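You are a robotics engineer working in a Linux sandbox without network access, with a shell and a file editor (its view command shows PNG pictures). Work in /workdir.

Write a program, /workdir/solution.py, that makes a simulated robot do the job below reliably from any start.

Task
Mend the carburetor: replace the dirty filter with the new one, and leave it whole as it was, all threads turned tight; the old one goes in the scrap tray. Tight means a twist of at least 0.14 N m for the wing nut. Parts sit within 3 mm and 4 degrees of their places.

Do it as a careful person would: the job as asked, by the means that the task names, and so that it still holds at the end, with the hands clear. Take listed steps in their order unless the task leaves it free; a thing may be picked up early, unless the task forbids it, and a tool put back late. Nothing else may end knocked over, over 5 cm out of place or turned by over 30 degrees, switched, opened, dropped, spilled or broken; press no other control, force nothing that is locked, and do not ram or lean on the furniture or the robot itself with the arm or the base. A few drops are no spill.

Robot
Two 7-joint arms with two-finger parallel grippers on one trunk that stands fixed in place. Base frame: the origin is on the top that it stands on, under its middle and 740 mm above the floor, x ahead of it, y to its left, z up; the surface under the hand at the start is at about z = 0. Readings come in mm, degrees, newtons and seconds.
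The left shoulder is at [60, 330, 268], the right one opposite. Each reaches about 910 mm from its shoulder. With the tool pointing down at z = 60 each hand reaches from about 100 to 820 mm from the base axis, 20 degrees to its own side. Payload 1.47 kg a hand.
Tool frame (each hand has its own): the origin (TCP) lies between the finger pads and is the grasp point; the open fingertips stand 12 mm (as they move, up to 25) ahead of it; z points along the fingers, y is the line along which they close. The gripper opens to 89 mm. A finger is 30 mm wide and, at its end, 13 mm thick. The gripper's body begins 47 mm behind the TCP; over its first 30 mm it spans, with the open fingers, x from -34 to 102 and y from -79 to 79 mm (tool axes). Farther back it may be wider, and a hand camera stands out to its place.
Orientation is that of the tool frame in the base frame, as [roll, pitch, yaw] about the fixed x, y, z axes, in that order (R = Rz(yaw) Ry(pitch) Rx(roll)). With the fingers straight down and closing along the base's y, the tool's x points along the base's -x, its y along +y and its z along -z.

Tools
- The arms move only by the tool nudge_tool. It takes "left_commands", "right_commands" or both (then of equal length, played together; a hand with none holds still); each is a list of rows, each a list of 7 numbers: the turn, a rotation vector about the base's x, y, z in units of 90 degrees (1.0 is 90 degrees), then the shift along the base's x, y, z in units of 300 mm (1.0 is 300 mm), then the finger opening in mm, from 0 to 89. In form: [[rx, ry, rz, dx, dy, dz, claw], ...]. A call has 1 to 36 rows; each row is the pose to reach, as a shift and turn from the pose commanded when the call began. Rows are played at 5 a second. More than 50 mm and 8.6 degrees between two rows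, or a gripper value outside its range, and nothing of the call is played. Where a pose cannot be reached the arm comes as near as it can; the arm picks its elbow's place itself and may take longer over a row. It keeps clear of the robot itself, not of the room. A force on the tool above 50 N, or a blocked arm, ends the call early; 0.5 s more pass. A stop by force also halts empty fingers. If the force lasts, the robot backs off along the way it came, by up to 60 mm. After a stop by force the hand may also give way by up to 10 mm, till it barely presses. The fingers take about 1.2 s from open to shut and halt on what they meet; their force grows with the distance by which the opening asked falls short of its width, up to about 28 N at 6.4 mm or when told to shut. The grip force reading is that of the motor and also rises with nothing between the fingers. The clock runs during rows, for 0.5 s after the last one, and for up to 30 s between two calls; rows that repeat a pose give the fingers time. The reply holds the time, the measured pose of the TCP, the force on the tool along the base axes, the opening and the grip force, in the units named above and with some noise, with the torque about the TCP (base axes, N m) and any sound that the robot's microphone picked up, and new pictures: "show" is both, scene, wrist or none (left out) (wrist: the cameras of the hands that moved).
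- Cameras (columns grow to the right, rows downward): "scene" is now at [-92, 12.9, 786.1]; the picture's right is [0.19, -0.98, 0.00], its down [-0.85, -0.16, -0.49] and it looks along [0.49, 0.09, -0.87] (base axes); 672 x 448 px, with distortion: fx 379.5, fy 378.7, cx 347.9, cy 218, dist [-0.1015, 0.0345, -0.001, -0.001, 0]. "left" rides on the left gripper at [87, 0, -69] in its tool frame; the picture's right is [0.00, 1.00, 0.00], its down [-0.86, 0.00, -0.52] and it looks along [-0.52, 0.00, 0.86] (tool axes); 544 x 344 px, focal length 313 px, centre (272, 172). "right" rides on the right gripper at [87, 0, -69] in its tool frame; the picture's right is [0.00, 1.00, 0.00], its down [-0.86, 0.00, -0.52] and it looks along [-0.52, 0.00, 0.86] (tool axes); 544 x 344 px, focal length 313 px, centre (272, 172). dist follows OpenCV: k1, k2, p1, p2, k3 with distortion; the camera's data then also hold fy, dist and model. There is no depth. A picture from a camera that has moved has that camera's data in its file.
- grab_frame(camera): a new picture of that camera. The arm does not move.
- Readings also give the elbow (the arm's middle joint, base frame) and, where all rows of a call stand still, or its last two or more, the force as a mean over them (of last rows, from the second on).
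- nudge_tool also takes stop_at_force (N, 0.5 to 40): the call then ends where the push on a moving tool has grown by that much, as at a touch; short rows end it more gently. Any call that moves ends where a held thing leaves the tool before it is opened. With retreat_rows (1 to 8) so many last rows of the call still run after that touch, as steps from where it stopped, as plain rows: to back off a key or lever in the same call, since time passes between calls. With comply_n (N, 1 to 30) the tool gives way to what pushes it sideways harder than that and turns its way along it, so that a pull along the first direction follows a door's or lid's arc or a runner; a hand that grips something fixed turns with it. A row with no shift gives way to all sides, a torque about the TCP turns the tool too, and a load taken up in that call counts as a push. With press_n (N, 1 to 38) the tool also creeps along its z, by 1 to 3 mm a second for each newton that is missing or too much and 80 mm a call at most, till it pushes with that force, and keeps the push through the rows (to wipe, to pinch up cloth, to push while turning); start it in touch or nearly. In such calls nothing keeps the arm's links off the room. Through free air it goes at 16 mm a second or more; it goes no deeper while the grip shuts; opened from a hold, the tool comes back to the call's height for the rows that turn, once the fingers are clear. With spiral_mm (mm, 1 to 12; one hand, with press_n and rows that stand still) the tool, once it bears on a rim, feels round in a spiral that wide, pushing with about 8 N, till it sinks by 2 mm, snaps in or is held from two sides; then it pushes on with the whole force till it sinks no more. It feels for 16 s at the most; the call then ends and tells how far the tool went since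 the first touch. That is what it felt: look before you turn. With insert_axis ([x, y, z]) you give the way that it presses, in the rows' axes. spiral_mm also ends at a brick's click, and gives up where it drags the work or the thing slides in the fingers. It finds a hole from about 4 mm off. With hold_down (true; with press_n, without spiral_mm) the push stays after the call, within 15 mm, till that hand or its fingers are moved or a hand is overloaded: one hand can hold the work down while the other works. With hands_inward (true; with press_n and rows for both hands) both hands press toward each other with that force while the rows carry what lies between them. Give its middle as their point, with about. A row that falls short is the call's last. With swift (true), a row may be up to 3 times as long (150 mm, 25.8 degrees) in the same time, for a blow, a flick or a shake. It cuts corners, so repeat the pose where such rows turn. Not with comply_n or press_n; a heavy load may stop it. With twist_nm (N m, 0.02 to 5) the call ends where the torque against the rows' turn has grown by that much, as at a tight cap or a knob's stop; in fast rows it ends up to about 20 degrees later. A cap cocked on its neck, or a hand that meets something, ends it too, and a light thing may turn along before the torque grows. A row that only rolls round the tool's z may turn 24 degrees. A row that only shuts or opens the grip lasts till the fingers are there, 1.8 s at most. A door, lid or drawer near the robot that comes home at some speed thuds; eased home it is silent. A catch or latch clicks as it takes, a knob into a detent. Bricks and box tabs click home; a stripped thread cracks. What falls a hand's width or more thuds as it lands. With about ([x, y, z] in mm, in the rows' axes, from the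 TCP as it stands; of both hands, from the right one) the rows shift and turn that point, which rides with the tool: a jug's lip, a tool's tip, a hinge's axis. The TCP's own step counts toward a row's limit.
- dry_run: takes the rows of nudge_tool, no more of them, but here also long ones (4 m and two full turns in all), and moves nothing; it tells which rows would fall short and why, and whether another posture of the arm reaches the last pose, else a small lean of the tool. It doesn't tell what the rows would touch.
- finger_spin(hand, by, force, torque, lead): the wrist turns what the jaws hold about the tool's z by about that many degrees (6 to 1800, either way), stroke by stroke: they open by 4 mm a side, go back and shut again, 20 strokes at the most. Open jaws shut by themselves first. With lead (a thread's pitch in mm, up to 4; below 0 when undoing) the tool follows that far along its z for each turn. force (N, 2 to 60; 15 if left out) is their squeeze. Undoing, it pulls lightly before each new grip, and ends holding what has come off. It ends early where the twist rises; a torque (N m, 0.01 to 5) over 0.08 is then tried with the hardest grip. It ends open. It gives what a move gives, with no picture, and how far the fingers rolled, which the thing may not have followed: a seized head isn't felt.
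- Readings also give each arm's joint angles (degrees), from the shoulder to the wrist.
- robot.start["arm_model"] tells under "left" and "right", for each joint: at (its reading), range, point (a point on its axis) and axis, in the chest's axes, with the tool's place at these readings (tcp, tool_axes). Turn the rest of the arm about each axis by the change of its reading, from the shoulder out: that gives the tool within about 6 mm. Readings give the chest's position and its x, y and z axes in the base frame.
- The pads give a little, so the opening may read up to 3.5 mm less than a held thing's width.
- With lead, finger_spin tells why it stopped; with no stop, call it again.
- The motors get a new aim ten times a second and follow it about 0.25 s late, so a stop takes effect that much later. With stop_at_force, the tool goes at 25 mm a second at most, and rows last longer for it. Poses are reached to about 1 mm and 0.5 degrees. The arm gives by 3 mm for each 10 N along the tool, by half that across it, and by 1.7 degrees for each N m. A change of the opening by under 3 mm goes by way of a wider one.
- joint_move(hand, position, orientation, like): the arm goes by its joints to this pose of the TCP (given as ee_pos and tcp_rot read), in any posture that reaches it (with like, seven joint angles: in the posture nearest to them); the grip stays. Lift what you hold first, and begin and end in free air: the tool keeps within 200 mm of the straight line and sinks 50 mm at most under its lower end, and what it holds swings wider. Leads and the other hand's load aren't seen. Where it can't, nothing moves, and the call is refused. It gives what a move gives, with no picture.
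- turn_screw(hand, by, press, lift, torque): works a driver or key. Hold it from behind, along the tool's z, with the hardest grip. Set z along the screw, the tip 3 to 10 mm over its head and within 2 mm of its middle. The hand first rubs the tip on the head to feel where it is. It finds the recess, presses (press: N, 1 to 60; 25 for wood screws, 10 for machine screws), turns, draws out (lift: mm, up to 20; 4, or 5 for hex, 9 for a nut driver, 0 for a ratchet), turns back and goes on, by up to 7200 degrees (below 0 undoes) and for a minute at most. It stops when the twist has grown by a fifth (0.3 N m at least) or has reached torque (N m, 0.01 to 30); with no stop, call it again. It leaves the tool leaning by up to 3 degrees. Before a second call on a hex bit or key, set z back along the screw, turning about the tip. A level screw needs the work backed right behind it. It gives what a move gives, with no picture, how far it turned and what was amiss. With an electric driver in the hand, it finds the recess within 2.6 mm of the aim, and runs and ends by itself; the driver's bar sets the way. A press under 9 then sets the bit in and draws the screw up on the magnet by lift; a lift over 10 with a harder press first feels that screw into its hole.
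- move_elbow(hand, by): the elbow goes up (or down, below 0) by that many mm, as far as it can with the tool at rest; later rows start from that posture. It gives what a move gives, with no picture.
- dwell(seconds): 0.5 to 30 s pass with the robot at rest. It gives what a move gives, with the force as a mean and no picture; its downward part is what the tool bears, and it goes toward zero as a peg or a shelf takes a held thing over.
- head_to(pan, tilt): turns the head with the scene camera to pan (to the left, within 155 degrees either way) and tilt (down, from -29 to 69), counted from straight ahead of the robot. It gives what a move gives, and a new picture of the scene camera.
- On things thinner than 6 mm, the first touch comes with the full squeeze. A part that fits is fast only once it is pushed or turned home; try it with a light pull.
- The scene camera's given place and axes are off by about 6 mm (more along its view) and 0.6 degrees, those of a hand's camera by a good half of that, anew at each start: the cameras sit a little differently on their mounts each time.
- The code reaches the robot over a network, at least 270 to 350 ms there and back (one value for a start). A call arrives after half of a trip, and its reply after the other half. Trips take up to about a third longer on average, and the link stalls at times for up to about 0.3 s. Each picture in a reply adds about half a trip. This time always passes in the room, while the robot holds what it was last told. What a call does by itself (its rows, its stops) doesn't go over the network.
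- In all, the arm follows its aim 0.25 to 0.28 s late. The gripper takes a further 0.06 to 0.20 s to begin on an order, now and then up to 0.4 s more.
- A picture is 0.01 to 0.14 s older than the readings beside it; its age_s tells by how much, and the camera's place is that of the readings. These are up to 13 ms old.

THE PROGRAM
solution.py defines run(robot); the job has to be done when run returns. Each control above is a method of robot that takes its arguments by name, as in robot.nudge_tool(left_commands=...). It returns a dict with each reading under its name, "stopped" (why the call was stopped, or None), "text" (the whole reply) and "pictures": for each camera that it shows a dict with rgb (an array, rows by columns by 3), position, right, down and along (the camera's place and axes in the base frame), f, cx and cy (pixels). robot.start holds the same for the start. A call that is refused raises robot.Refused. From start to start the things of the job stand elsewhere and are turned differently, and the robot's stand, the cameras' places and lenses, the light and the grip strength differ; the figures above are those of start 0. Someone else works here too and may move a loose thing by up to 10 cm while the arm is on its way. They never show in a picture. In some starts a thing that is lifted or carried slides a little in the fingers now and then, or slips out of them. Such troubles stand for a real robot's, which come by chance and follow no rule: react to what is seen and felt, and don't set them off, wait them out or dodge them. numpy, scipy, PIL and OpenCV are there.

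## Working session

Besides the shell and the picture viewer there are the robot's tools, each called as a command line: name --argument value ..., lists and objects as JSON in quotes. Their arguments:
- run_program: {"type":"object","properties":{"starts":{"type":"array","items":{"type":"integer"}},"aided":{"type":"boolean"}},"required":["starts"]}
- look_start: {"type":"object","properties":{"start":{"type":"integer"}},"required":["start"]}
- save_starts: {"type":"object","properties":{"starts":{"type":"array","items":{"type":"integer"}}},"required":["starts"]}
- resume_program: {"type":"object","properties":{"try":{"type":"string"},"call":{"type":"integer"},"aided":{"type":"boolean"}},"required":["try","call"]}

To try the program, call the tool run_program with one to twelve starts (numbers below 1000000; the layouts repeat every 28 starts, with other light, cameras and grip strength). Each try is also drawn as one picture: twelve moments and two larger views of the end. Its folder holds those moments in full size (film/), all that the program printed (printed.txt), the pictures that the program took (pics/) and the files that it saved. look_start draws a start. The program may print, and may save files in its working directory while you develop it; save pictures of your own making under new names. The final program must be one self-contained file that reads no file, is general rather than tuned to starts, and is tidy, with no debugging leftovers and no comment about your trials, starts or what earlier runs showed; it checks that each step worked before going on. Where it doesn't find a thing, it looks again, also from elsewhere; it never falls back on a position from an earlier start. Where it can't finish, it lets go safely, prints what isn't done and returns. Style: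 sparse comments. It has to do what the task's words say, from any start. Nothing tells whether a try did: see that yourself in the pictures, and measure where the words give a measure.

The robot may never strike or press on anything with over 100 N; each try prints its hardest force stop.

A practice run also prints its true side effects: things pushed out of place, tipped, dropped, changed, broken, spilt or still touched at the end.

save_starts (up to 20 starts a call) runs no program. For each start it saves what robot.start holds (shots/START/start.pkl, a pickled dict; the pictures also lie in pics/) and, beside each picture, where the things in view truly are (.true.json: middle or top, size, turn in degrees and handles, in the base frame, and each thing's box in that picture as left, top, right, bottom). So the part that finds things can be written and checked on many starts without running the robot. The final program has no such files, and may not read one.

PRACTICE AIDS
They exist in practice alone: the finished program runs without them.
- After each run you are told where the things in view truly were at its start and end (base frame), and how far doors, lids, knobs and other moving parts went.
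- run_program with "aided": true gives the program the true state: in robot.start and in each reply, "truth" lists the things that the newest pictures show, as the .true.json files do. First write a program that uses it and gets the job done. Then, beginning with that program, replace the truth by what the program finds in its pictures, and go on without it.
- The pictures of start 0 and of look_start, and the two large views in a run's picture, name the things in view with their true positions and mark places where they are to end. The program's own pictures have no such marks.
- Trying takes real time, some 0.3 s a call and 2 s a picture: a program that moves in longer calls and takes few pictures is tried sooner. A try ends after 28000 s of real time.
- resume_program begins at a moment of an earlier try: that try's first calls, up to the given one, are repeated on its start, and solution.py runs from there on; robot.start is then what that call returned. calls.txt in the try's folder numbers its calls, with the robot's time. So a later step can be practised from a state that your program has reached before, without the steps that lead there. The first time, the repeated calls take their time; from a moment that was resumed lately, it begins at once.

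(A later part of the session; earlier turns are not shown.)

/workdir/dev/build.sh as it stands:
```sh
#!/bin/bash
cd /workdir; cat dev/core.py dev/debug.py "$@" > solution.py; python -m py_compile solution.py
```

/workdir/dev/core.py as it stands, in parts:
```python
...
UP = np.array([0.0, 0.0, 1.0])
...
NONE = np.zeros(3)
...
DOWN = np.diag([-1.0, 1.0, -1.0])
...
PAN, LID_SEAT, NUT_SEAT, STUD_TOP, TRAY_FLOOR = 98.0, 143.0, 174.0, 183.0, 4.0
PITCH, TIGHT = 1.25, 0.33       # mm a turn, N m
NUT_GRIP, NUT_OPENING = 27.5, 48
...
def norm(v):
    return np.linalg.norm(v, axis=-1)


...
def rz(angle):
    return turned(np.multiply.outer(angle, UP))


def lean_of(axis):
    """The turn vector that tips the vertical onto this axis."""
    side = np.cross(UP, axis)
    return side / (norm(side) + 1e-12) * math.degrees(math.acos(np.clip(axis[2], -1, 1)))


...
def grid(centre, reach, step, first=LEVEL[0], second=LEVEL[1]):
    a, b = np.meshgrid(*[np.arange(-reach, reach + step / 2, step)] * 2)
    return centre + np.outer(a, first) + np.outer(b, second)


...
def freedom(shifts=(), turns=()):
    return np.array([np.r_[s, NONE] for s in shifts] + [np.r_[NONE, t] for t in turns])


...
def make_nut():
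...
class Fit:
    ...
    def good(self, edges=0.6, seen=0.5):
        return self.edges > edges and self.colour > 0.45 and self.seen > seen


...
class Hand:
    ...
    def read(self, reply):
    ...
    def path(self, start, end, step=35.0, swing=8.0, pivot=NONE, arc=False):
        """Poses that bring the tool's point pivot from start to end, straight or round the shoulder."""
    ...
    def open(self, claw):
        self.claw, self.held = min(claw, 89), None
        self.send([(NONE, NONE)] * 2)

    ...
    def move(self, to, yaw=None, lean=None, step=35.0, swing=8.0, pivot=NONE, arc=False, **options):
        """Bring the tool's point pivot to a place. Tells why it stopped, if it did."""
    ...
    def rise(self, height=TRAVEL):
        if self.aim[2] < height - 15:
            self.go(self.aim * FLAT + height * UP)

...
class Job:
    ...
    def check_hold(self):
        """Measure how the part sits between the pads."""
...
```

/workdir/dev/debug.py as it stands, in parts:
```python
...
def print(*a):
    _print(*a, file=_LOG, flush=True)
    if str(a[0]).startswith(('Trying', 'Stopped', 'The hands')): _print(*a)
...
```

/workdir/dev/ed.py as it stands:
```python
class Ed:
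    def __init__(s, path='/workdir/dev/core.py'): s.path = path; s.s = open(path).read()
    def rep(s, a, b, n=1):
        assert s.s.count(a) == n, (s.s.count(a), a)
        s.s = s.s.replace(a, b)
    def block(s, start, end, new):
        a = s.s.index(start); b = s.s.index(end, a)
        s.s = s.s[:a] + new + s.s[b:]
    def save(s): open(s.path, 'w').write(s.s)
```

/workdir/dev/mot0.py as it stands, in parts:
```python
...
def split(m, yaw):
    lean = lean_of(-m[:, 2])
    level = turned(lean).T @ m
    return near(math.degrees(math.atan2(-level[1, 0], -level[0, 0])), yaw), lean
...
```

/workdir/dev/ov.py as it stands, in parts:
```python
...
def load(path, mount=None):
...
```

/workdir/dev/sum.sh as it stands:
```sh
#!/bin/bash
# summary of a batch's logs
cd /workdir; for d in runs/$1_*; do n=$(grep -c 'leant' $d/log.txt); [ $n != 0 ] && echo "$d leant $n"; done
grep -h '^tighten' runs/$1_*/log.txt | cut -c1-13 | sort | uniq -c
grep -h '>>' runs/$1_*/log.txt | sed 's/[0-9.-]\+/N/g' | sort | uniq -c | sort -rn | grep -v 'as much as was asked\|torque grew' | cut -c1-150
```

```bash
cd /workdir; python - <<'E'
import sys; sys.path.insert(0,'dev')
from ed import Ed
e=Ed()
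e.rep("""        view, shifts = hand.look(), grid(NONE, 20, 1.5, x, z)
        free = freedom([1.5 * x, y, 1.5 * z], [6 * y, 6 * z] if part is self.nut else [2 * y])
""","""        view = hand.look()
        shifts, free = grid(NONE, 20, 1.5, x, z), freedom([1.5 * x, y, 1.5 * z], [2 * y])
        if part is self.nut:        # too small for its distance to show
            across = np.cross(y, part.pos + 9 * UP - view.eye) / norm(part.pos - view.eye)
            shifts, free = np.outer(np.arange(-10, 11), across), freedom([1.5 * across, y], [6 * z])
""")
e.save()
E
cat > dev/t24.py <<'E'
import sys; sys.path.insert(0, '/workdir/dev')
from ov import *
cases = pickle.load(open('/workdir/dev/holds.pkl', 'rb'))
class H:
    def look(s): return s.v
    def hold(s, part): pass
class J: check_hold = Job.check_hold
_loc = core.locate
def loc(*a, **k):
    global last, calls; out = _loc(*a, **k); last = out[0]; calls += 1; return out
core.locate = loc
E, Q = [], []
for p, off, *_ in cases:
    v = load(p); j = J(); h = j.hand = H(); h.v, h.pos, h.axes = v, v.d['p'], v.d['R']
    nut = j.nut = h.held = make_nut(); nut.pos, nut.turn = h.pos + 27.5 * h.axes[:, 2], h.axes @ DOWN; calls = 0
    try: j.check_hold()
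    except Slipped: print('RAISED', p); continue
    err = (nut.pos - h.pos) @ h.axes - off; E.append(err); Q.append(last.edges)
    if abs(err).max() > 3.2 or calls > 1 or last.edges < 0.62: print(p[14:], off, err, calls, round(last.edges, 2), round(norm(lean_of(nut.turn[:, 2] @ h.axes @ DOWN))))
print(np.percentile(E, [0, 2, 16, 50, 84, 98, 100], axis=0).T); print(100 * np.percentile(Q, [0, 2, 16, 50, 84]))
E
python dev/t24.py
```

```text
021_start55/006_right.pkl [-0.3  0.2 25.6] [-0.4  0.1  1.1] 1 0.62 0
040_start128/006_right.pkl [ 2.2 -0.3 23.9] [-2.2  2.   3.6] 1 0.75 0
[[-2.3 -2.  -0.8  0.3  1.1  1.9  2.3]
 [-1.9 -1.1 -0.6  0.   0.8  1.4  2. ]
 [-1.5 -1.3 -0.4  0.6  1.6  2.6  3.6]]
[61.7 66.5 69.4 72.5 75.1]
```

```bash
cd /workdir; python - <<'E'
import sys; sys.path.insert(0,'dev')
from ed import Ed
e=Ed()
e.rep("""rz(a + side) @ DOWN, 21, 52, 12 * abs(lean))""","""rz(a + side) @ DOWN, 21, 44, 12 * abs(lean))""")
e.rep("""        self.torque = reply[self.side + '_moment'][2]
""","""        self.force, self.torque = norm(reply[self.side + '_force']), reply[self.side + '_moment'][2]
""")
e.rep("""                self.aim = self.aim + 0.2 * (self.pos - self.aim)
""","""                self.aim = self.aim + 0.2 * (self.force < 4) * (self.pos - self.aim)
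""")
e.rep("""                else:
                    hand.open(max(hand.width + 22, 48))
                hand.rise()
""","""                elif hand.claw < 40:
                    hand.open(max(hand.width + 22, 44))
                hand.rise()
""")
e.rep("""        if fit.good(0.45):
            self.nut.pos, self.nut.turn = fit.pos, fit.turn
        return fit.good(0.45)
""","""        if fit.good(0.45):
            self.nut.pos, self.nut.turn = self.stud + max(fit.pos[2], height) * UP, fit.turn
        return fit.good(0.45)
""")
e.rep("""    def grip_nut(self, way):
""","""    def at_nut(self, height):
        \"\"\"The hand's place for a nut at this height on the stud; the fingertips keep off the lid.\"\"\"
        return self.stud + (max(height, NUT_SEAT) + NUT_GRIP) * UP

    def grip_nut(self, way):
""")
e.rep("""        pos = self.stud + (nut.pos[2] + NUT_GRIP) * UP
""","""        pos = self.at_nut(nut.pos[2])
""")
e.rep("""hand.move(self.stud + (z + NUT_GRIP + by * PITCH / 360) * UP, yaw + by, **options)""","""hand.move(self.at_nut(z + by * PITCH / 360), yaw + by, **options)""")
e.save()
E
awk 'length>120' dev/core.py; for d in runs/040_start12[4-9]; do grep -B8 '^tighten True' $d/log.txt | grep -v '>>' | cut -c1-150 | sed -n '1p;$p'; grep '^nut_on_stud' $d/log.txt | cut -c1-60 | tr '\n' ' '; grep -c 'twist_nm' $d/log.txt;  grep -B1 'torque grew' $d/log.txt | grep nudge | cut -c1-130; done
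```

```text
  . r nudge 2  [299.4, 28.8, 199.3] a-124 l0 w 15.6 F [-4.4 -3.9  2.5] Mz 0.05 j3 26 j7 -3 el 61 t 591.9
tighten True 
nut_on_stud True wing nut [299.9  29.1 173.1] yaw 90 tilt 0. nut_on_stud True wing nut [299.7  30.5 178.6] yaw 88 tilt 0. nut_on_stud True wing nut [300.7  29.8 173.7] yaw 58 tilt 0. 12
  . r nudge 32 {'twist_nm': 0.15} [298.7, 27.0, 199.3] a-109 l0 w 14.4 F [-1.7  0.4  0.8] Mz -0.02 j3 26 j7 -18 el 57 t 585.7
  . r nudge 2  [300.1, 30.0, 200.8] a-131 l1 w 15.5 F [ 5.3 -0.1  0.3] Mz 0.08 j3 27 j7 5 el 62 t 587.6
tighten True 
nut_on_stud True wing nut [299.2  30.5 173.4] yaw 90 tilt 0. nut_on_stud True wing nut [299.6  30.9 179.8] yaw 87 tilt 0. nut_on_stud True wing nut [299.3  30.7 173.1] yaw 50 tilt 0. 12
  . r nudge 31 {'twist_nm': 0.15} [300.6, 31.8, 200.6] a-110 l0 w 14.7 F [ 1.2  0.1 -0.7] Mz -0.08 j3 26 j7 -16 el 65 t 578.8
  . r nudge 2  [300.5, 29.0, 200.1] a-67 l0 w 15.6 F [ 2.7  1.3 -0.7] Mz 0.15 j3 24 j7 -59 el 65 t 595.7
tighten True 
nut_on_stud True wing nut [300.3  29.2 173.1] yaw 90 tilt 0. nut_on_stud True wing nut [300.4  29.4 179.6] yaw 88 tilt 0. nut_on_stud True wing nut [300.2  29.3 173. ] yaw 114 tilt 0 12
  . r nudge 31 {'twist_nm': 0.15} [298.2, 31.3, 200.4] a-221 l1 w 14.1 F [ 0.2 -0.1  0.6] Mz -0.06 j3 31 j7 94 el 57 t 576.8
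  . r nudge 2  [300.1, 30.0, 200.9] a-192 l0 w 15.9 F [-0.5 -1.3  3.5] Mz 0.14 j3 29 j7 65 el 64 t 581.4
tighten True 
nut_on_stud True wing nut [299.8  30.  173.3] yaw 90 tilt 0. nut_on_stud True wing nut [299.3  29.9 180.5] yaw 87 tilt 0. nut_on_stud True wing nut [299.7  29.4 173.4] yaw -10 tilt 0 12
  . r nudge 31 {'twist_nm': 0.15} [301.0, 30.3, 201.1] a-162 l0 w 14.6 F [ 0.6 -0.6  0. ] Mz -0.07 j3 28 j7 35 el 65 t 569.1
  . r nudge 2  [300.7, 30.9, 199.8] a-128 l0 w 15.6 F [1.8 4.7 0.2] Mz 0.05 j3 27 j7 2 el 65 t 610.6
tighten True 
nut_on_stud True wing nut [300.8  30.6 173. ] yaw 90 tilt 0. nut_on_stud True wing nut [300.1  31.4 178.8] yaw 86 tilt 0. nut_on_stud True wing nut [301.6  30.5 173.6] yaw 54 tilt 0. 12
  . r nudge 32 {'twist_nm': 0.15} [301.2, 33.2, 199.6] a-110 l1 w 14.3 F [-0.2  0.8 -0.4] Mz -0.04 j3 26 j7 -15 el 71 t 603.2
  . r nudge 2  [300.1, 29.8, 199.4] a-129 l0 w 15.7 F [-1.1 -1.   4.6] Mz 0.1 j3 26 j7 3 el 63 t 659.7
tighten True 
nut_on_stud True wing nut [299.8  29.7 172.9] yaw 90 tilt 0. nut_on_stud True wing nut [299.6  30.6 178.5] yaw 86 tilt 0. nut_on_stud True wing nut [300.7  30.4 174.3] yaw 52 tilt 0. 12
  . r nudge 31 {'twist_nm': 0.15} [299.6, 28.6, 199.4] a-109 l0 w 14.3 F [ 1.9 -0.4  0.4] Mz -0.11 j3 25 j7 -17 el 64 t 650.7
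```

```bash
cd /workdir; bash dev/build.sh; cat >> dev/sum.sh <<'E'
python - "$1" <<'P'
import sys, glob, re, numpy as np
for log in sorted(glob.glob(f'/workdir/runs/{sys.argv[1]}_*/log.txt')):
    t = open(log).read(); F = [np.array(m.split(), float) for m in re.findall(r' F \[(.*?)\]', t)]
    f = max(F, key=np.linalg.norm)
    print(log[-11:-8], 'Fmax', f, 'nut lowers', re.findall(r'lower (\S+) wing nut \[ ?(?:29|30)', t), 'holds', ''.join(x[0] for x in re.findall(r'nut_holds (\w+)', t)), 'steps', len(re.findall(r'r nudge 2  ', t[t.rfind('torque grew'):])) - 2, 'stops', t.count('torque grew'))
P
E
```

```text
(no output)
```

run_program --starts '[136,137,138,139,140,141,142,143,144,145,146,147]' --aided true

```text
start 136: the program ran to its end; ended at 592 s after 279 calls; force stops 0; side effects: none; picture: runs/041_start136/film.png
truly, at the start (base frame, mm): new filter middle [310.0, -204.0, 25.0], turned 29.0 degrees; air cleaner top middle [300.0, 30.0, 159.0], turned 90.0 degrees; wing nut middle [300.0, 30.0, 184.0], turned 90.0 degrees; dirty filter middle [300.0, 30.0, 123.0], turned 90.0 degrees; air scrap top [280.0, 310.0, 4.0], turned 90.0 degrees; scrap tray middle [280.0, 310.0, 18.0], turned 90.0 degrees
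truly, at the end (base frame, mm): new filter middle [300.0, 31.0, 123.0], turned 30.0 degrees; air cleaner top middle [300.0, 31.0, 158.0], turned 89.0 degrees; wing nut middle [300.0, 30.0, 183.0], turned -133.0 degrees; dirty filter middle [280.0, 307.0, 29.0], turned -2.0 degrees; air scrap top [280.0, 310.0, 4.0], turned 90.0 degrees

start 137: the program ran to its end; ended at 820 s after 380 calls; force stops 0; side effects: none; picture: runs/041_start137/film.png
truly, at the start (base frame, mm): new filter middle [370.0, -287.0, 25.0], turned -95.0 degrees; air cleaner top middle [300.0, 30.0, 159.0], turned 90.0 degrees; wing nut middle [300.0, 30.0, 184.0], turned 90.0 degrees; dirty filter middle [300.0, 30.0, 123.0], turned 90.0 degrees; air scrap top [280.0, 310.0, 4.0], turned 90.0 degrees; scrap tray middle [280.0, 310.0, 18.0], turned 90.0 degrees
truly, at the end (base frame, mm): new filter middle [300.0, 30.0, 123.0], turned -102.0 degrees; air cleaner top middle [301.0, 30.0, 158.0], turned 85.0 degrees; wing nut middle [300.0, 30.0, 183.0], turned -134.0 degrees; dirty filter middle [278.0, 310.0, 29.0], turned 72.0 degrees; air scrap top [280.0, 310.0, 4.0], turned 90.0 degrees
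Trying again: the scrap tray is no longer there.
Trying again: the wing nut slipped out.

start 138: the program ran to its end; ended at 606 s after 280 calls; force stops 0; side effects: none; picture: runs/041_start138/film.png
truly, at the start (base frame, mm): new filter middle [133.0, -163.0, 25.0], turned -102.0 degrees; air cleaner top middle [300.0, 30.0, 159.0], turned 90.0 degrees; wing nut middle [300.0, 30.0, 184.0], turned 90.0 degrees; dirty filter middle [300.0, 30.0, 123.0], turned 90.0 degrees; air scrap top [280.0, 310.0, 4.0], turned 90.0 degrees; scrap tray middle [280.0, 310.0, 18.0], turned 90.0 degrees
truly, at the end (base frame, mm): new filter middle [300.0, 31.0, 123.0], turned -107.0 degrees; air cleaner top middle [301.0, 31.0, 158.0], turned 89.0 degrees; wing nut middle [300.0, 30.0, 183.0], turned -130.0 degrees; dirty filter middle [277.0, 309.0, 29.0], turned -4.0 degrees; air scrap top [280.0, 310.0, 4.0], turned 90.0 degrees

start 139: the program ran to its end; ended at 593 s after 283 calls; force stops 0; side effects: none; picture: runs/041_start139/film.png
truly, at the start (base frame, mm): new filter middle [392.0, -186.0, 25.0], turned -178.0 degrees; air cleaner top middle [300.0, 80.0, 159.0], turned 90.0 degrees; wing nut middle [300.0, 80.0, 184.0], turned 90.0 degrees; dirty filter middle [300.0, 80.0, 123.0], turned 90.0 degrees; air scrap top [280.0, 360.0, 4.0], turned 90.0 degrees
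truly, at the end (base frame, mm): new filter middle [301.0, 80.0, 123.0], turned 180.0 degrees; air cleaner top middle [300.0, 81.0, 158.0], turned 89.0 degrees; wing nut middle [300.0, 80.0, 183.0], turned -131.0 degrees; dirty filter middle [279.0, 358.0, 29.0], turned 65.0 degrees; air scrap top [280.0, 360.0, 4.0], turned 90.0 degrees; scrap tray middle [280.0, 360.0, 18.0], turned 90.0 degrees

start 140: the program ran to its end; ended at 612 s after 282 calls; force stops 0; side effects: none; picture: runs/041_start140/film.png
truly, at the start (base frame, mm): new filter middle [353.0, -87.0, 25.0], turned -36.0 degrees; air cleaner top middle [300.0, 80.0, 159.0], turned 90.0 degrees; wing nut middle [300.0, 80.0, 184.0], turned 90.0 degrees; dirty filter middle [300.0, 80.0, 123.0], turned 90.0 degrees; air scrap top [280.0, 360.0, 4.0], turned 90.0 degrees; scrap tray middle [280.0, 360.0, 18.0], turned 90.0 degrees
truly, at the end (base frame, mm): new filter middle [300.0, 80.0, 123.0], turned -37.0 degrees; air cleaner top middle [300.0, 80.0, 158.0], turned 89.0 degrees; wing nut middle [300.0, 80.0, 183.0], turned -132.0 degrees; dirty filter middle [279.0, 360.0, 29.0], turned -77.0 degrees; air scrap top [280.0, 360.0, 4.0], turned 90.0 degrees; scrap tray middle [280.0, 360.0, 18.0], turned 90.0 degrees

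start 141: the program ran to its end; ended at 578 s after 272 calls; force stops 0; side effects: none; picture: runs/041_start141/film.png
truly, at the start (base frame, mm): new filter middle [249.0, -228.0, 25.0], turned -10.0 degrees; air cleaner top middle [300.0, 30.0, 159.0], turned 90.0 degrees; wing nut middle [300.0, 30.0, 184.0], turned 90.0 degrees; dirty filter middle [300.0, 30.0, 123.0], turned 90.0 degrees; air scrap top [280.0, 310.0, 4.0], turned 90.0 degrees; scrap tray middle [280.0, 310.0, 18.0], turned 90.0 degrees
truly, at the end (base frame, mm): new filter middle [301.0, 30.0, 123.0], turned -15.0 degrees; air cleaner top middle [301.0, 30.0, 158.0], turned 89.0 degrees; wing nut middle [300.0, 30.0, 183.0], turned 49.0 degrees; dirty filter middle [279.0, 309.0, 29.0], turned -1.0 degrees; air scrap top [280.0, 310.0, 4.0], turned 90.0 degrees

start 142: the program ran to its end; ended at 622 s after 281 calls; force stops 0; side effects: none; picture: runs/041_start142/film.png
truly, at the start (base frame, mm): new filter middle [201.0, -141.0, 25.0], turned 35.0 degrees; air cleaner top middle [300.0, 130.0, 159.0], turned 90.0 degrees; wing nut middle [300.0, 130.0, 184.0], turned 90.0 degrees; dirty filter middle [300.0, 130.0, 123.0], turned 90.0 degrees; air scrap top [280.0, 410.0, 4.0], turned 90.0 degrees; scrap tray middle [280.0, 410.0, 18.0], turned 90.0 degrees
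truly, at the end (base frame, mm): new filter middle [301.0, 130.0, 123.0], turned 34.0 degrees; air cleaner top middle [300.0, 131.0, 158.0], turned 90.0 degrees; wing nut middle [300.0, 130.0, 183.0], turned -125.0 degrees; dirty filter middle [279.0, 410.0, 29.0], turned 99.0 degrees; air scrap top [280.0, 410.0, 4.0], turned 90.0 degrees; scrap tray middle [280.0, 410.0, 18.0], turned 90.0 degrees

start 143: the program ran to its end; ended at 734 s after 348 calls; force stops 0; side effects: none; picture: runs/041_start143/film.png
truly, at the start (base frame, mm): new filter middle [292.0, -227.0, 25.0], turned -101.0 degrees; air cleaner top middle [300.0, 30.0, 159.0], turned 90.0 degrees; wing nut middle [300.0, 30.0, 184.0], turned 90.0 degrees; dirty filter middle [300.0, 30.0, 123.0], turned 90.0 degrees; air scrap top [280.0, 310.0, 4.0], turned 90.0 degrees
truly, at the end (base frame, mm): new filter middle [300.0, 30.0, 123.0], turned -101.0 degrees; air cleaner top middle [301.0, 31.0, 159.0], turned 91.0 degrees; wing nut middle [410.0, -345.0, 10.0], turned 117.0 degrees; dirty filter middle [282.0, 309.0, 29.0], turned 91.0 degrees; air scrap top [280.0, 310.0, 4.0], turned 90.0 degrees
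Trying again: the new filter is no longer there.
Trying again: the wing nut slipped out.
Trying again: the wing nut slipped out.
Trying again: the wing nut slipped out.
Trying again: the wing nut is no longer there.
Trying again: the wing nut sits badly in the hand.
Trying again: the wing nut is no longer there.
Trying again: the wing nut is no longer there.
Stopped: the wing nut will not tighten on its seat. Not done: tighten the wing nut.

start 144: the program ran to its end; ended at 625 s after 290 calls; force stops 0; side effects: none; picture: runs/041_start144/film.png
truly, at the start (base frame, mm): new filter middle [285.0, -148.0, 25.0], turned 154.0 degrees; air cleaner top middle [300.0, 30.0, 159.0], turned 90.0 degrees; wing nut middle [300.0, 30.0, 184.0], turned 90.0 degrees; dirty filter middle [300.0, 30.0, 123.0], turned 90.0 degrees; air scrap top [280.0, 310.0, 4.0], turned 90.0 degrees; scrap tray middle [280.0, 310.0, 18.0], turned 90.0 degrees
truly, at the end (base frame, mm): new filter middle [300.0, 30.0, 123.0], turned 154.0 degrees; air cleaner top middle [300.0, 31.0, 158.0], turned 89.0 degrees; wing nut middle [300.0, 30.0, 183.0], turned -129.0 degrees; dirty filter middle [280.0, 310.0, 29.0], turned -78.0 degrees; air scrap top [280.0, 310.0, 4.0], turned 90.0 degrees
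Trying again: the lid slipped out.

start 145: the program ran to its end; ended at 591 s after 278 calls; force stops 0; side effects: none; picture: runs/041_start145/film.png
truly, at the start (base frame, mm): new filter middle [282.0, -168.0, 25.0], turned 86.0 degrees; air cleaner top middle [300.0, 30.0, 159.0], turned 90.0 degrees; wing nut middle [300.0, 30.0, 184.0], turned 90.0 degrees; dirty filter middle [300.0, 30.0, 123.0], turned 90.0 degrees; air scrap top [280.0, 310.0, 4.0], turned 90.0 degrees
truly, at the end (base frame, mm): new filter middle [300.0, 29.0, 123.0], turned 85.0 degrees; air cleaner top middle [300.0, 30.0, 158.0], turned 89.0 degrees; wing nut middle [300.0, 30.0, 183.0], turned -129.0 degrees; dirty filter middle [280.0, 308.0, 29.0], turned -4.0 degrees; air scrap top [280.0, 310.0, 4.0], turned 90.0 degrees

start 146: the program ran to its end; ended at 593 s after 279 calls; force stops 0; side effects: none; picture: runs/041_start146/film.png
truly, at the start (base frame, mm): new filter middle [216.0, -120.0, 25.0], turned 53.0 degrees; air cleaner top middle [300.0, 130.0, 159.0], turned 90.0 degrees; wing nut middle [300.0, 130.0, 184.0], turned 90.0 degrees; dirty filter middle [300.0, 130.0, 123.0], turned 90.0 degrees; air scrap top [280.0, 410.0, 4.0], turned 90.0 degrees; scrap tray middle [280.0, 410.0, 18.0], turned 90.0 degrees
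truly, at the end (base frame, mm): new filter middle [299.0, 130.0, 123.0], turned 52.0 degrees; air cleaner top middle [299.0, 131.0, 158.0], turned 90.0 degrees; wing nut middle [300.0, 130.0, 183.0], turned -128.0 degrees; dirty filter middle [277.0, 410.0, 29.0], turned -160.0 degrees; air scrap top [280.0, 410.0, 4.0], turned 90.0 degrees; scrap tray middle [280.0, 410.0, 18.0], turned 90.0 degrees

start 147: the program ran to its end; ended at 626 s after 281 calls; force stops 0; side effects: none; picture: runs/041_start147/film.png
truly, at the start (base frame, mm): new filter middle [208.0, -160.0, 25.0], turned 51.0 degrees; air cleaner top middle [300.0, 130.0, 159.0], turned 90.0 degrees; wing nut middle [300.0, 130.0, 184.0], turned 90.0 degrees; dirty filter middle [300.0, 130.0, 123.0], turned 90.0 degrees; air scrap top [280.0, 410.0, 4.0], turned 90.0 degrees
truly, at the end (base frame, mm): new filter middle [300.0, 131.0, 123.0], turned 51.0 degrees; air cleaner top middle [300.0, 131.0, 158.0], turned 90.0 degrees; wing nut middle [300.0, 130.0, 183.0], turned -124.0 degrees; dirty filter middle [279.0, 410.0, 29.0], turned 98.0 degrees; air scrap top [280.0, 410.0, 4.0], turned 90.0 degrees; scrap tray middle [280.0, 410.0, 18.0], turned 90.0 degrees
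```

```bash
cd /workdir; bash dev/sum.sh 041
```

```text
     11 tighten True 
      3      >> stopped in row N (right hand): the held thing left the tool; the commanded pose is now the measured one
      3      >> heard: thud
136 Fmax [ 2.9  5.9 -2.6] nut lowers ['-0.5'] holds TTTFT steps 15 stops 1
137 Fmax [ 0.4 -7.5  3.7] nut lowers ['-1.2'] holds TTTFT steps 16 stops 1
138 Fmax [-2.1 -8.9  3.3] nut lowers ['-0.2'] holds TTTFT steps 14 stops 1
139 Fmax [-1.6 -6.1  3.6] nut lowers ['-0.8'] holds TTTFT steps 16 stops 1
140 Fmax [-5.3 -2.5  1.4] nut lowers ['0.3'] holds TTTFT steps 15 stops 1
141 Fmax [-2.8 -5.   0.7] nut lowers ['-0.5'] holds TTFT steps 14 stops 1
142 Fmax [-4.1 -5.4  2.8] nut lowers ['0.1'] holds TTTFT steps 14 stops 1
143 Fmax [-0.9  6.2 -0.2] nut lowers [] holds TTF steps -2 stops 0
144 Fmax [3.6 6.3 0.3] nut lowers ['-1.6'] holds TTTFT steps 14 stops 1
145 Fmax [-0.2 -5.1  3.7] nut lowers ['-0.8'] holds TTTFT steps 14 stops 1
146 Fmax [0.6 7.4 0. ] nut lowers ['-0.6'] holds TTTFT steps 15 stops 1
147 Fmax [-1.9 -7.7  1.7] nut lowers ['-0.3'] holds TTTFT steps 14 stops 1
```

```bash
cd /workdir; n=$(grep -n 'Trying again: the wing nut slipped' runs/041_start143/log.txt | head -1 | cut -d: -f1); tail -n +$((n-6)) runs/041_start143/log.txt | grep -v 'pred\|^settle True\|^recover' | cut -c1-175 | sed 's/ j3.*//' | grep -v '^  \. r nudge [0-9]*  .*w \(80\|79\|4[3-8]\|5[56]\)\.'
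```

```text
  pic 37 right
track 0.6 wing nut [ 415.3 -128.5    0. ] yaw 80 tilt 0.0 e0.82 c1.00 s1.00 TRUE [415.0, -129.0, 10.0] yaw 80.0 tilt 0 err [ 0.3  0.5 -0.5]
  . r nudge 10 {'stop_at_force': 6} [415.1, -128.6, 27.0] a-100 l0 w 47.6 F [-0.1  0.4  0.6] Mz -0.01
  . r nudge 2  [415.1, -128.5, 27.2] a-100 l0 w 14.3 F [0.1 0.3 0.2] Mz -0.02
  . r nudge 4  [414.8, -128.0, 43.1] a-100 l0 w 5.7 F [-0.1  0.5  0.1] Mz -0.03
Trying again: the wing nut slipped out.
  pic 38 right
  search wing nut [ 413.5 -127.6    0. ] t0 e0.71 c1.00 s1.00 sc0.16 | [ 413.5 -127.6    0. ] t0 e0.71 c1.00 s1.00 sc0.16 | [ 418.  -127.1    5.7] t51 e0.58 c0.87 s1.00 sc0.11
find  wing nut [ 413.5 -127.6    0. ] yaw -100 tilt 0.0 e0.71 c1.00 s1.00 TRUE [413.0, -129.0, 10.0] yaw 79.0 tilt 0 err [ 0.5  1.4 -0.5]
  pic 39 right
track 0.2 wing nut [ 413.5 -127.8    0. ] yaw -101 tilt 0.0 e0.84 c1.00 s1.00 TRUE [413.0, -129.0, 10.0] yaw 79.0 tilt 0 err [ 0.5  1.2 -0.5]
  . r nudge 9 {'stop_at_force': 6} [414.5, -129.9, 27.1] a-101 l0 w 48.0 F [ 0.4  0.4 -0.2] Mz 0.01
  . r nudge 2  [414.4, -129.9, 27.1] a-101 l0 w 14.3 F [-0.   0.  -0.2] Mz 0.01
  . r nudge 4  [413.9, -129.5, 42.0] a-101 l0 w 14.3 F [ 0.2 -0.8 -0.1] Mz 0.02
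  . r nudge 8  [412.2, -128.7, 251.2] a-101 l0 w 5.5 F [ 0.3 -0.5  1.9] Mz -0.01
     >> heard: thud
     >> stopped in row 8 (right hand): the held thing left the tool; the commanded pose is now the measured one
Trying again: the wing nut slipped out.
  pic 40 right
  search wing nut [ 353.2 -114.2   11.3] t120 e0.81 c1.00 s1.00 sc0.22 | [ 353.2 -114.2   11.3] t120 e0.81 c1.00 s1.00 sc0.22 | [ 353.2 -114.2   11.3] t120 e0.81 c1.00 s1.00 s
  pic 41 right
  search wing nut [ 353.2 -114.2   11.3] t120 e0.75 c1.00 s1.00 sc0.21 | [ 353.2 -114.2   11.3] t120 e0.75 c1.00 s1.00 sc0.20 | [ 354.4 -116.2    7.3] t90 e0.64 c0.86 s1.00 sc
settle False wing nut None yaw -101 tilt 0.2 e0.76 c1.00 s1.00 TRUE [361.0, -116.0, 6.0] yaw 79.0 tilt 120 err [-361.  116.   -6.]
  pic 42 right
  search wing nut [ 353.5 -114.7   11.3] t120 e0.80 c0.99 s1.00 sc0.20 | [ 353.5 -114.7   11.3] t120 e0.81 c0.99 s1.00 sc0.20 | [ 353.5 -114.7   11.3] t120 e0.80 c0.99 s1.00 s
find  wing nut [ 353.3 -114.6   10. ] yaw 82 tilt 121.0 e0.81 c0.99 s1.00 TRUE [361.0, -116.0, 6.0] yaw 79.0 tilt 120 err [ 0.2 -0.5 -0.9]
  pic 43 right
track 1.1 wing nut [ 352.2 -114.8   10. ] yaw 84 tilt 121.0 e0.93 c0.98 s1.00 TRUE [361.0, -116.0, 6.0] yaw 79.0 tilt 120 err [-0.8 -0.3 -0.9]
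  . r nudge 10 {'stop_at_force': 6} [373.2, -118.9, 25.5] a-191 l0 w 55.7 F [-0.2 -0.2 -0.1] Mz 0.03
  . r nudge 2  [373.2, -118.9, 25.6] a-191 l0 w 37.5 F [-0.1 -0.   0.2] Mz 0.01
  . r nudge 4  [372.6, -120.0, 39.9] a-191 l0 w 37.5 F [0.2 0.2 0. ] Mz 0.01
  pic 44 scene
free_spot [ 385. -185.    0.] wing nut [ 351.6 -115.9   10.5] yaw 2 tilt 31.0 e0.93 c0.98 s1.00 TRUE [360.0, -117.0, 21.0] yaw 79.0 tilt 119 err [-3.6 -0.1 -2.3]
  . r nudge 8  [374.0, -118.8, 260.0] a-191 l0 w 37.5 F [-0.3 -0.2 -0.1] Mz -0.01
  . r nudge 8  [386.5, -187.3, 260.2] a-216 l31 w 37.5 F [ 0.1 -0.2 -0.3] Mz -0.03
  . r nudge 6  [389.9, -185.7, 92.0] a-216 l31 w 37.5 F [ 0.3  0.2 -0.4] Mz 0.0
  . r nudge 11 {'stop_at_force': 5} [389.0, -186.0, 42.2] a-216 l31 w 37.5 F [ 1.1 -0.4 -0.8] Mz 0.04
  . r nudge 13 {'stop_at_force': 4} [388.3, -186.4, 30.2] a-216 l31 w 37.5 F [ 0.4 -0.2  0.1] Mz 0.02
     >> stopped in row 12 (right hand): the force on the tool changed by as much as was asked; the commanded pose now lies on the row's line, as far along as the tool got
lower -6.0 wing nut [ 385.2 -185.2   -6. ] yaw -25 tilt 0.1 e0.93 c0.98 s1.00 TRUE [387.0, -186.0, 7.0] yaw 51.0 tilt 90 err [-1.8  0.8 -3.5]
  . r nudge 2  [388.3, -186.5, 30.2] a-216 l31 w 59.1 F [-0.1 -0.1  0.2] Mz 0.0
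  . r nudge 4  [369.5, -173.4, 67.6] a-216 l31 w 59.1 F [-0.1 -0.1  0. ] Mz 0.02
  pic 45 right
  search wing nut [ 379.7 -180.9    7.3] t90 e0.82 c0.97 s1.00 sc0.22 | [ 379.7 -180.9    7.3] t90 e0.83 c0.97 s1.00 sc0.22 | [ 380.5 -179.7    7.3] t90 e0.81 c0.97 s1.00 sc0.
settle False wing nut None yaw -25 tilt 0.1 e0.87 c0.98 s1.00 TRUE [387.0, -186.0, 7.0] yaw 51.0 tilt 90 err [-387.  186.   -7.]
  pic 46 right
  search wing nut [ 379.8 -180.3    7.3] t90 e0.82 c0.98 s1.00 sc0.20 | [ 379.8 -180.3    7.3] t90 e0.82 c0.98 s1.00 sc0.20 | [ 380.1 -179.9    7.3] t90 e0.68 c0.98 s1.00 sc0.
find  wing nut [ 379.7 -179.9    5.8] yaw 52 tilt 90.9 e0.87 c0.99 s1.00 TRUE [387.0, -186.0, 7.0] yaw 51.0 tilt 90 err [ 0.2  0.2 -1.3]
  pic 47 right
track 0.9 wing nut [ 379.  -179.6    5.8] yaw 52 tilt 90.9 e0.87 c0.92 s1.00 TRUE [387.0, -186.0, 7.0] yaw 51.0 tilt 90 err [-0.6  0.6 -1.3]
  . r nudge 10 {'stop_at_force': 6} [398.5, -193.1, 24.8] a-218 l0 w 55.5 F [-0.1 -0.8 -0.6] Mz 0.04
  . r nudge 2  [398.4, -193.0, 24.9] a-218 l0 w 37.7 F [ 0.  0. -0.] Mz -0.04
  . r nudge 5  [398.2, -193.3, 40.6] a-218 l0 w 37.7 F [ 0.3 -0.1 -0.3] Mz 0.01
  pic 48 scene
free_spot [ 375. -175.    0.] wing nut [ 379.6 -178.7   14.1] yaw 21 tilt 62.0 e0.87 c0.92 s1.00 TRUE [387.0, -185.0, 23.0] yaw 52.0 tilt 90 err [-0.8  1.  -4.4]
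  . r nudge 8  [396.1, -194.5, 261.2] a-218 l0 w 37.7 F [-0.5 -0.7 -1. ] Mz 0.01
  . r nudge 26  [391.0, -191.3, 259.3] a-180 l17 w 25.6 F [-0.9  0.1 -0.4] Mz -0.02
     >> heard: thud
     >> stopped in row 9 (right hand): the held thing left the tool; the commanded pose is now the measured one
Trying again: the wing nut slipped out.
  pic 49 right
  search wing nut [ 344.7 -157.7    0. ] t0 e0.63 c0.75 s1.00 sc0.12 | [ 344.6 -157.7    0. ] t0 e0.62 c0.75 s1.00 sc0.12 | [351.  -44.7 109.7] t51 e0.51 c0.99 s1.00 sc0.10 1.
settle False wing nut None yaw 66 tilt 65.5 e0.63 c0.75 s1.00 TRUE [347.0, -158.0, 10.0] yaw -2.0 tilt 180 err [-347.  158.  -10.]
  pic 50 right
  search wing nut [ 351.7 -165.6    5.7] t51 e0.49 c0.95 s1.00 sc0.11 | [ 342.4 -165.     5.7] t51 e0.53 c0.80 s1.00 sc0.10 | [ 342.3 -164.9    5.7] t51 e0.53 c0.79 s1.00 sc0.
settle False wing nut None yaw 66 tilt 65.5 e0.51 c0.99 s1.00 TRUE [347.0, -158.0, 10.0] yaw -2.0 tilt 180 err [-347.  158.  -10.]
  pic 51 right
  search wing nut [ 351.6 -165.7    5.7] t51 e0.47 c0.85 s1.00 sc0.09 | [ 342.9 -165.9    5.7] t51 e0.49 c0.83 s1.00 sc0.09 | [ 349.4 -158.4    0. ] t0 e0.47 c0.83 s1.00 sc0.0
settle False wing nut None yaw 66 tilt 65.5 e0.57 c0.76 s1.00 TRUE [347.0, -158.0, 10.0] yaw -2.0 tilt 180 err [-347.  158.  -10.]
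  pic 52 right
  search wing nut [ 350.9 -157.9    0. ] t0 e0.66 c0.79 s1.00 sc0.15 | [ 350.8 -158.     0. ] t0 e0.65 c0.79 s1.00 sc0.15 | [ 353.4 -151.9    5.7] t51 e0.57 c0.78 s1.00 sc0.11
settle False wing nut None yaw 66 tilt 65.5 e0.66 c0.79 s1.00 TRUE [347.0, -158.0, 10.0] yaw -2.0 tilt 180 err [-347.  158.  -10.]
  pic 53 right
  search wing nut [ 350.1 -157.8    0. ] t0 e0.53 c0.82 s1.00 sc0.11 | [ 350.1 -157.8    0. ] t0 e0.52 c0.81 s1.00 sc0.11 | [ 343.4 -166.1    5.7] t51 e0.54 c0.88 s1.00 sc0.10
settle False wing nut None yaw 66 tilt 65.5 e0.53 c0.82 s1.00 TRUE [347.0, -158.0, 10.0] yaw -2.0 tilt 180 err [-347.  158.  -10.]
  pic 54 right
  search wing nut [ 349.7 -157.9    0. ] t0 e0.49 c0.86 s1.00 sc0.10 | [ 349.7 -157.9    0. ] t0 e0.49 c0.86 s1.00 sc0.10 | [ 342.6 -166.1    5.7] t51 e0.52 c0.78 s1.00 sc0.09
settle False wing nut None yaw 66 tilt 65.5 e0.49 c0.86 s1.00 TRUE [347.0, -158.0, 10.0] yaw -2.0 tilt 180 err [-347.  158.  -10.]
  pic 55 right
  search wing nut [ 340.4 -164.7    5.7] t51 e0.65 c0.74 s1.00 sc0.13 | [350.2 -40.8 151.7] t0 e0.28 c1.00 s1.00 sc0.10 | [350.2 -40.8 151.7] t0 e0.28 c1.00 s1.00 sc0.10 1.5s
  pic 56 right
  search wing nut [ 345. -158.    0.] t0 e0.66 c0.75 s1.00 sc0.13 | [ 345. -158.    0.] t0 e0.66 c0.75 s1.00 sc0.13 | [ 341.8 -160.9    5.7] t51 e0.48 c0.60 s1.00 sc0.09 1.4s
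settle False wing nut None yaw 66 tilt 65.5 e0.66 c0.75 s1.00 TRUE [347.0, -158.0, 10.0] yaw -2.0 tilt 180 err [-347.  158.  -10.]
  pic 57 right
  search wing nut [ 342.2 -164.8    5.7] t51 e0.55 c0.78 s1.00 sc0.11 | [ 342.3 -164.8    5.7] t51 e0.56 c0.78 s1.00 sc0.11 | [ 350.  -164.6    5.7] t51 e0.47 c0.93 s1.00 sc0.
find  wing nut [ 342.4 -159.1    8.6] yaw 177 tilt 46.3 e0.61 c0.92 s1.00 TRUE [347.0, -158.0, 10.0] yaw -2.0 tilt 180 err [ 2.2 -0.4  5.1]
  pic 58 right
track RAISED Slipped('the wing nut is no longer there')
Trying again: the wing nut is no longer there.
  pic 59 right
  search wing nut [ 345.1 -157.9    0. ] t0 e0.66 c0.78 s1.00 sc0.13 | [ 345.1 -157.9    0. ] t0 e0.66 c0.78 s1.00 sc0.13 | [ 342.7 -155.1    5.7] t51 e0.50 c0.62 s1.00 sc0.10
find  wing nut [ 345.1 -157.8    0. ] yaw -1 tilt 0.0 e0.66 c0.78 s1.00 TRUE [347.0, -158.0, 10.0] yaw -2.0 tilt 180 err [-1.9  0.2 -0.5]
  pic 60 right
track 2.4 wing nut [ 342.7 -158.1    0. ] yaw -3 tilt 0.0 e0.65 c0.70 s1.00 TRUE [347.0, -158.0, 10.0] yaw -2.0 tilt 180 err [-4.3 -0.1 -0.5]
  . r nudge 10 {'stop_at_force': 6} [341.6, -159.4, 26.5] a-183 l0 w 47.6 F [ 0.   1.  -0.4] Mz 0.02
  . r nudge 2  [341.5, -159.4, 26.3] a-183 l0 w 14.4 F [-0.1 -0.1 -0.1] Mz 0.02
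  . r nudge 5  [341.8, -158.0, 41.3] a-183 l0 w 14.4 F [-0.5  0.7 -0.4] Mz -0.02
  . r nudge 8  [343.3, -159.6, 259.4] a-183 l0 w 14.4 F [0.8 0.2 0.6] Mz 0.01
  . r nudge 24  [301.4, 28.6, 261.0] a-4 l0 w 14.4 F [-0.2  0.4  0.3] Mz -0.01
  pic 61 right
check_hold RAISED Slipped('the wing nut sits badly in the hand')
Trying again: the wing nut sits badly in the hand.
  pic 62 scene
free_spot [ 410. -350.    0.] wing nut [300.4  28.9 234.7] yaw 176 tilt 0.4 e0.42 c1.00 s1.00 TRUE [296.0, 29.0, 246.0] yaw 176.0 tilt 180 err [ 4.3 -0.2 -1.8]
  . r nudge 14  [407.0, -351.6, 258.9] a-52 l0 w 14.4 F [-0.3  0.7 -0.1] Mz -0.01
  pic 63 right
check_hold RAISED Slipped('the wing nut sits badly in the hand')
  pic 64 scene
free_spot [ 410. -350.    0.] wing nut [ 406.4 -350.7  232.6] yaw 129 tilt 0.2 e0.47 c1.00 s1.00 TRUE [404.0, -347.0, 244.0] yaw 129.0 tilt 180 err [ 2.4 -3.7 -1.9]
  . r nudge 3  [409.1, -350.9, 258.5] a-63 l0 w 14.4 F [0.5 1.  0. ] Mz -0.01
  . r nudge 7  [410.5, -351.6, 79.6] a-63 l0 w 14.4 F [ 1.3 -0.4 -0.3] Mz 0.01
  . r nudge 11 {'stop_at_force': 5} [410.1, -350.5, 32.8] a-63 l0 w 14.4 F [ 0.2  0.8 -0.7] Mz 0.0
  . r nudge 13 {'stop_at_force': 4} [411.8, -349.5, 25.5] a-63 l0 w 14.4 F [-1.1  1.6  0.3] Mz 0.01
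     >> stopped in row 8 (right hand): the force on the tool changed by as much as was asked; the commanded pose now lies on the row's line, as far along as the tool got
lower -0.8 wing nut [ 411.4 -348.5   -0.8] yaw 117 tilt 0.2 e0.47 c1.00 s1.00 TRUE [409.0, -345.0, 11.0] yaw 117.0 tilt 180 err [ 2.4 -3.5 -2.3]
  pic 65 right
  search wing nut [ 411.6 -347.3    0. ] t0 e0.61 c0.76 s1.00 sc0.13 | [ 411.6 -347.2    0. ] t0 e0.63 c0.76 s1.00 sc0.12 | [ 415.  -346.1    5.7] t51 e0.49 c0.67 s1.00 sc0.09
settle False wing nut None yaw 117 tilt 0.2 e0.61 c0.76 s1.00 TRUE [410.0, -345.0, 10.0] yaw 117.0 tilt 180 err [-410.  345.  -10.]
  pic 66 right
  search wing nut [ 401.  -343.8    5.7] t51 e0.51 c0.94 s1.00 sc0.11 | [ 406.  -351.7    5.7] t51 e0.52 c0.83 s1.00 sc0.10 | [ 411.2 -346.5    0. ] t0 e0.44 c0.79 s1.00 sc0.0
settle False wing nut None yaw 117 tilt 0.2 e0.54 c0.98 s1.00 TRUE [410.0, -345.0, 10.0] yaw 117.0 tilt 180 err [-410.  345.  -10.]
  pic 67 right
  search wing nut [ 401.4 -344.1    5.7] t51 e0.51 c0.86 s1.00 sc0.10 | [ 405.4 -350.8    5.7] t51 e0.48 c0.86 s1.00 sc0.09 | [ 405.4 -350.8    5.7] t51 e0.48 c0.86 s1.00 sc0.
settle False wing nut None yaw 117 tilt 0.2 e0.53 c0.83 s1.00 TRUE [410.0, -345.0, 10.0] yaw 117.0 tilt 180 err [-410.  345.  -10.]
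  pic 68 right
  search wing nut [ 409.  -342.1    0. ] t0 e0.64 c0.79 s1.00 sc0.14 | [ 409. -342.    0.] t0 e0.64 c0.79 s1.00 sc0.14 | [ 412.8 -336.8    5.7] t51 e0.53 c0.69 s1.00 sc0.10 1.
settle False wing nut None yaw 117 tilt 0.2 e0.64 c0.79 s1.00 TRUE [410.0, -345.0, 10.0] yaw 117.0 tilt 180 err [-410.  345.  -10.]
  pic 69 right
  search wing nut [ 401.7 -343.7    5.7] t51 e0.54 c0.81 s1.00 sc0.11 | [ 409.6 -342.2    0. ] t0 e0.48 c0.84 s1.00 sc0.11 | [ 409.8 -342.2    0. ] t0 e0.50 c0.84 s1.00 sc0.11
settle False wing nut None yaw 117 tilt 0.2 e0.57 c0.80 s1.00 TRUE [410.0, -345.0, 10.0] yaw 117.0 tilt 180 err [-410.  345.  -10.]
  pic 70 right
  search wing nut [ 401.1 -344.     5.7] t51 e0.48 c0.82 s1.00 sc0.09 | [ 401.2 -343.9    5.7] t51 e0.48 c0.82 s1.00 sc0.09 | [ 409.5 -343.3    0. ] t0 e0.45 c0.85 s1.00 sc0.0
settle False wing nut None yaw 117 tilt 0.2 e0.55 c0.79 s1.00 TRUE [410.0, -345.0, 10.0] yaw 117.0 tilt 180 err [-410.  345.  -10.]
  pic 71 right
  search wing nut [ 406.8 -349.9    5.7] t51 e0.67 c0.97 s1.00 sc0.17 | [ 406.7 -349.9    5.7] t51 e0.67 c0.98 s1.00 sc0.17 | [ 410.9 -342.7    0. ] t0 e0.57 c0.93 s1.00 sc0.1
  pic 72 right
  search wing nut [ 411.7 -347.4    0. ] t0 e0.63 c0.76 s1.00 sc0.13 | [ 411.7 -347.4    0. ] t0 e0.60 c0.76 s1.00 sc0.13 | [ 415.9 -346.3    5.7] t51 e0.52 c0.66 s1.00 sc0.10
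settle False wing nut None yaw 117 tilt 0.2 e0.63 c0.76 s1.00 TRUE [410.0, -345.0, 10.0] yaw 117.0 tilt 180 err [-410.  345.  -10.]
  pic 73 right
  search wing nut [ 400.8 -343.5    5.7] t51 e0.51 c0.93 s1.00 sc0.10 | [ 405.8 -351.8    5.7] t51 e0.51 c0.78 s1.00 sc0.10 | [ 405.7 -351.8    5.7] t51 e0.51 c0.79 s1.00 sc0.
settle False wing nut None yaw 117 tilt 0.2 e0.51 c0.96 s1.00 TRUE [410.0, -345.0, 10.0] yaw 117.0 tilt 180 err [-410.  345.  -10.]
  pic 74 right
  search wing nut [ 409.2 -342.3    0. ] t0 e0.66 c0.79 s1.00 sc0.14 | [ 409.2 -342.3    0. ] t0 e0.65 c0.79 s1.00 sc0.14 | [ 401.7 -343.8    5.7] t51 e0.55 c0.87 s1.00 sc0.13
  pic 75 right
  search wing nut [ 405.7 -351.4    5.7] t51 e0.69 c0.99 s1.00 sc0.15 | [ 401.5 -343.7    5.7] t51 e0.65 c0.97 s1.00 sc0.14 | [ 398.5 -351.6    7.3] t90 e0.57 c0.98 s1.00 sc0.
settle False wing nut None yaw 117 tilt 0.2 e0.68 c0.98 s1.00 TRUE [410.0, -345.0, 10.0] yaw 117.0 tilt 180 err [-410.  345.  -10.]
  pic 76 right
  search wing nut [ 405.4 -350.8    5.7] t51 e0.54 c0.95 s1.00 sc0.11 | [ 405.4 -350.9    5.7] t51 e0.54 c0.95 s1.00 sc0.11 | [ 401.7 -343.6    5.7] t51 e0.58 c0.83 s1.00 sc0.
settle False wing nut None yaw 117 tilt 0.2 e0.57 c0.94 s1.00 TRUE [410.0, -345.0, 10.0] yaw 117.0 tilt 180 err [-410.  345.  -10.]
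  pic 77 right
  search wing nut [253.1 -31.2   0. ] t0 e0.53 c1.00 s1.00 sc0.12 | [279.1 -54.4 109.7] t51 e0.45 c0.82 s1.00 sc0.10 | [268.7 -48.2   5.7] t51 e0.41 c0.99 s1.00 sc0.10 1.5s
  pic 78 right
  search wing nut [293.5   0.3 163. ] t90 e0.45 c1.00 s1.00 sc0.12 | [297.3   6.6 155.7] t0 e0.38 c1.00 s1.00 sc0.11 | [296.7   6.4 155.7] t0 e0.37 c1.00 s1.00 sc0.11 1.0s
settle False wing nut None yaw 117 tilt 0.2 e0.55 c1.00 s1.00 TRUE [410.0, -345.0, 10.0] yaw 117.0 tilt 180 err [-410.  345.  -10.]
  pic 79 right
  search wing nut [292.9  -1.6 163. ] t90 e0.41 c1.00 s1.00 sc0.10 | [293.9  -2.4 163. ] t90 e0.42 c1.00 s1.00 sc0.10 | [293.9  -2.4 163. ] t90 e0.42 c1.00 s1.00 sc0.10 2.4s
settle False wing nut None yaw 117 tilt 0.2 e0.41 c1.00 s1.00 TRUE [410.0, -345.0, 10.0] yaw 117.0 tilt 180 err [-410.  345.  -10.]
  pic 80 right
  search wing nut [ 401.5 -340.9    5.7] t51 e0.59 c0.69 s1.00 sc0.11 | [ 405.  -359.4    7.3] t90 e0.52 c0.91 s1.00 sc0.10 | [ 401.6 -356.2   11.3] t120 e0.47 c0.87 s1.00 sc0
  pic 81 right
  search wing nut [ 401.4 -344.8    5.7] t51 e0.66 c0.92 s1.00 sc0.15 | [ 401.4 -344.8    5.7] t51 e0.66 c0.92 s1.00 sc0.15 | [ 397.5 -349.7    7.3] t90 e0.61 c0.97 s1.00 sc0.
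settle False wing nut None yaw 117 tilt 0.2 e0.70 c0.98 s1.00 TRUE [410.0, -345.0, 10.0] yaw 117.0 tilt 180 err [-410.  345.  -10.]
  pic 82 right
  search wing nut [ 405.9 -352.4    5.7] t51 e0.54 c0.87 s1.00 sc0.11 | [ 405.9 -352.3    5.7] t51 e0.54 c0.87 s1.00 sc0.11 | [ 401.3 -344.4    5.7] t51 e0.53 c0.95 s1.00 sc0.
find  wing nut [ 409.2 -350.4    6.6] yaw 125 tilt 36.7 e0.62 c0.85 s1.00 TRUE [410.0, -345.0, 10.0] yaw 117.0 tilt 180 err [0.2 0.2 4.2]
  pic 83 right
track RAISED Slipped('the wing nut is no longer there')
Trying again: the wing nut is no longer there.
  pic 84 right
  search wing nut [ 411.9 -347.2    0. ] t0 e0.58 c0.75 s1.00 sc0.12 | [ 411.8 -347.2    0. ] t0 e0.58 c0.75 s1.00 sc0.12 | [ 411.8 -347.3    0. ] t0 e0.58 c0.75 s1.00 sc0.12 
settle False wing nut None yaw 125 tilt 36.7 e0.59 c0.75 s1.00 TRUE [410.0, -345.0, 10.0] yaw 117.0 tilt 180 err [-410.  345.  -10.]
  pic 85 right
  search wing nut [ 405.9 -352.2    5.7] t51 e0.53 c0.80 s1.00 sc0.10 | [ 405.8 -352.     5.7] t51 e0.50 c0.81 s1.00 sc0.10 | [ 400.4 -344.5    5.7] t51 e0.46 c0.89 s1.00 sc0.
settle False wing nut None yaw 125 tilt 36.7 e0.57 c0.79 s1.00 TRUE [410.0, -345.0, 10.0] yaw 117.0 tilt 180 err [-410.  345.  -10.]
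  pic 86 right
  search wing nut [ 401.1 -344.5    5.7] t51 e0.48 c0.86 s1.00 sc0.10 | [ 401.1 -344.5    5.7] t51 e0.48 c0.86 s1.00 sc0.10 | [ 405.3 -351.8    5.7] t51 e0.47 c0.84 s1.00 sc0.
settle False wing nut None yaw 125 tilt 36.7 e0.58 c0.93 s1.00 TRUE [410.0, -345.0, 10.0] yaw 117.0 tilt 180 err [-410.  345.  -10.]
  pic 87 right
  search wing nut [ 409.  -342.4    0. ] t0 e0.66 c0.78 s1.00 sc0.14 | [ 409.  -342.4    0. ] t0 e0.66 c0.78 s1.00 sc0.14 | [ 408.9 -342.3    0. ] t0 e0.66 c0.78 s1.00 sc0.14 
settle False wing nut None yaw 125 tilt 36.7 e0.66 c0.78 s1.00 TRUE [410.0, -345.0, 10.0] yaw 117.0 tilt 180 err [-410.  345.  -10.]
  pic 88 right
  search wing nut [ 401.4 -344.2    5.7] t51 e0.54 c0.86 s1.00 sc0.12 | [ 405.3 -351.2    5.7] t51 e0.54 c0.95 s1.00 sc0.12 | [ 405.3 -351.1    5.7] t51 e0.53 c0.95 s1.00 sc0.
find  wing nut [ 404.8 -339.5    9.1] yaw 111 tilt 51.8 e0.62 c0.97 s1.00 TRUE [410.0, -345.0, 10.0] yaw 117.0 tilt 180 err [-0.2 -0.1  5. ]
  pic 89 right
track RAISED Slipped('the wing nut is no longer there')
Trying again: the wing nut is no longer there.
Stopped: the wing nut will not tighten on its seat. Not done: tighten the wing nut.
  . r joint 0  [395.9, -564.4, 380.0] a-105 l0 w 55.7 F [-0.2  0.5 -0.3] Mz -0.01
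```

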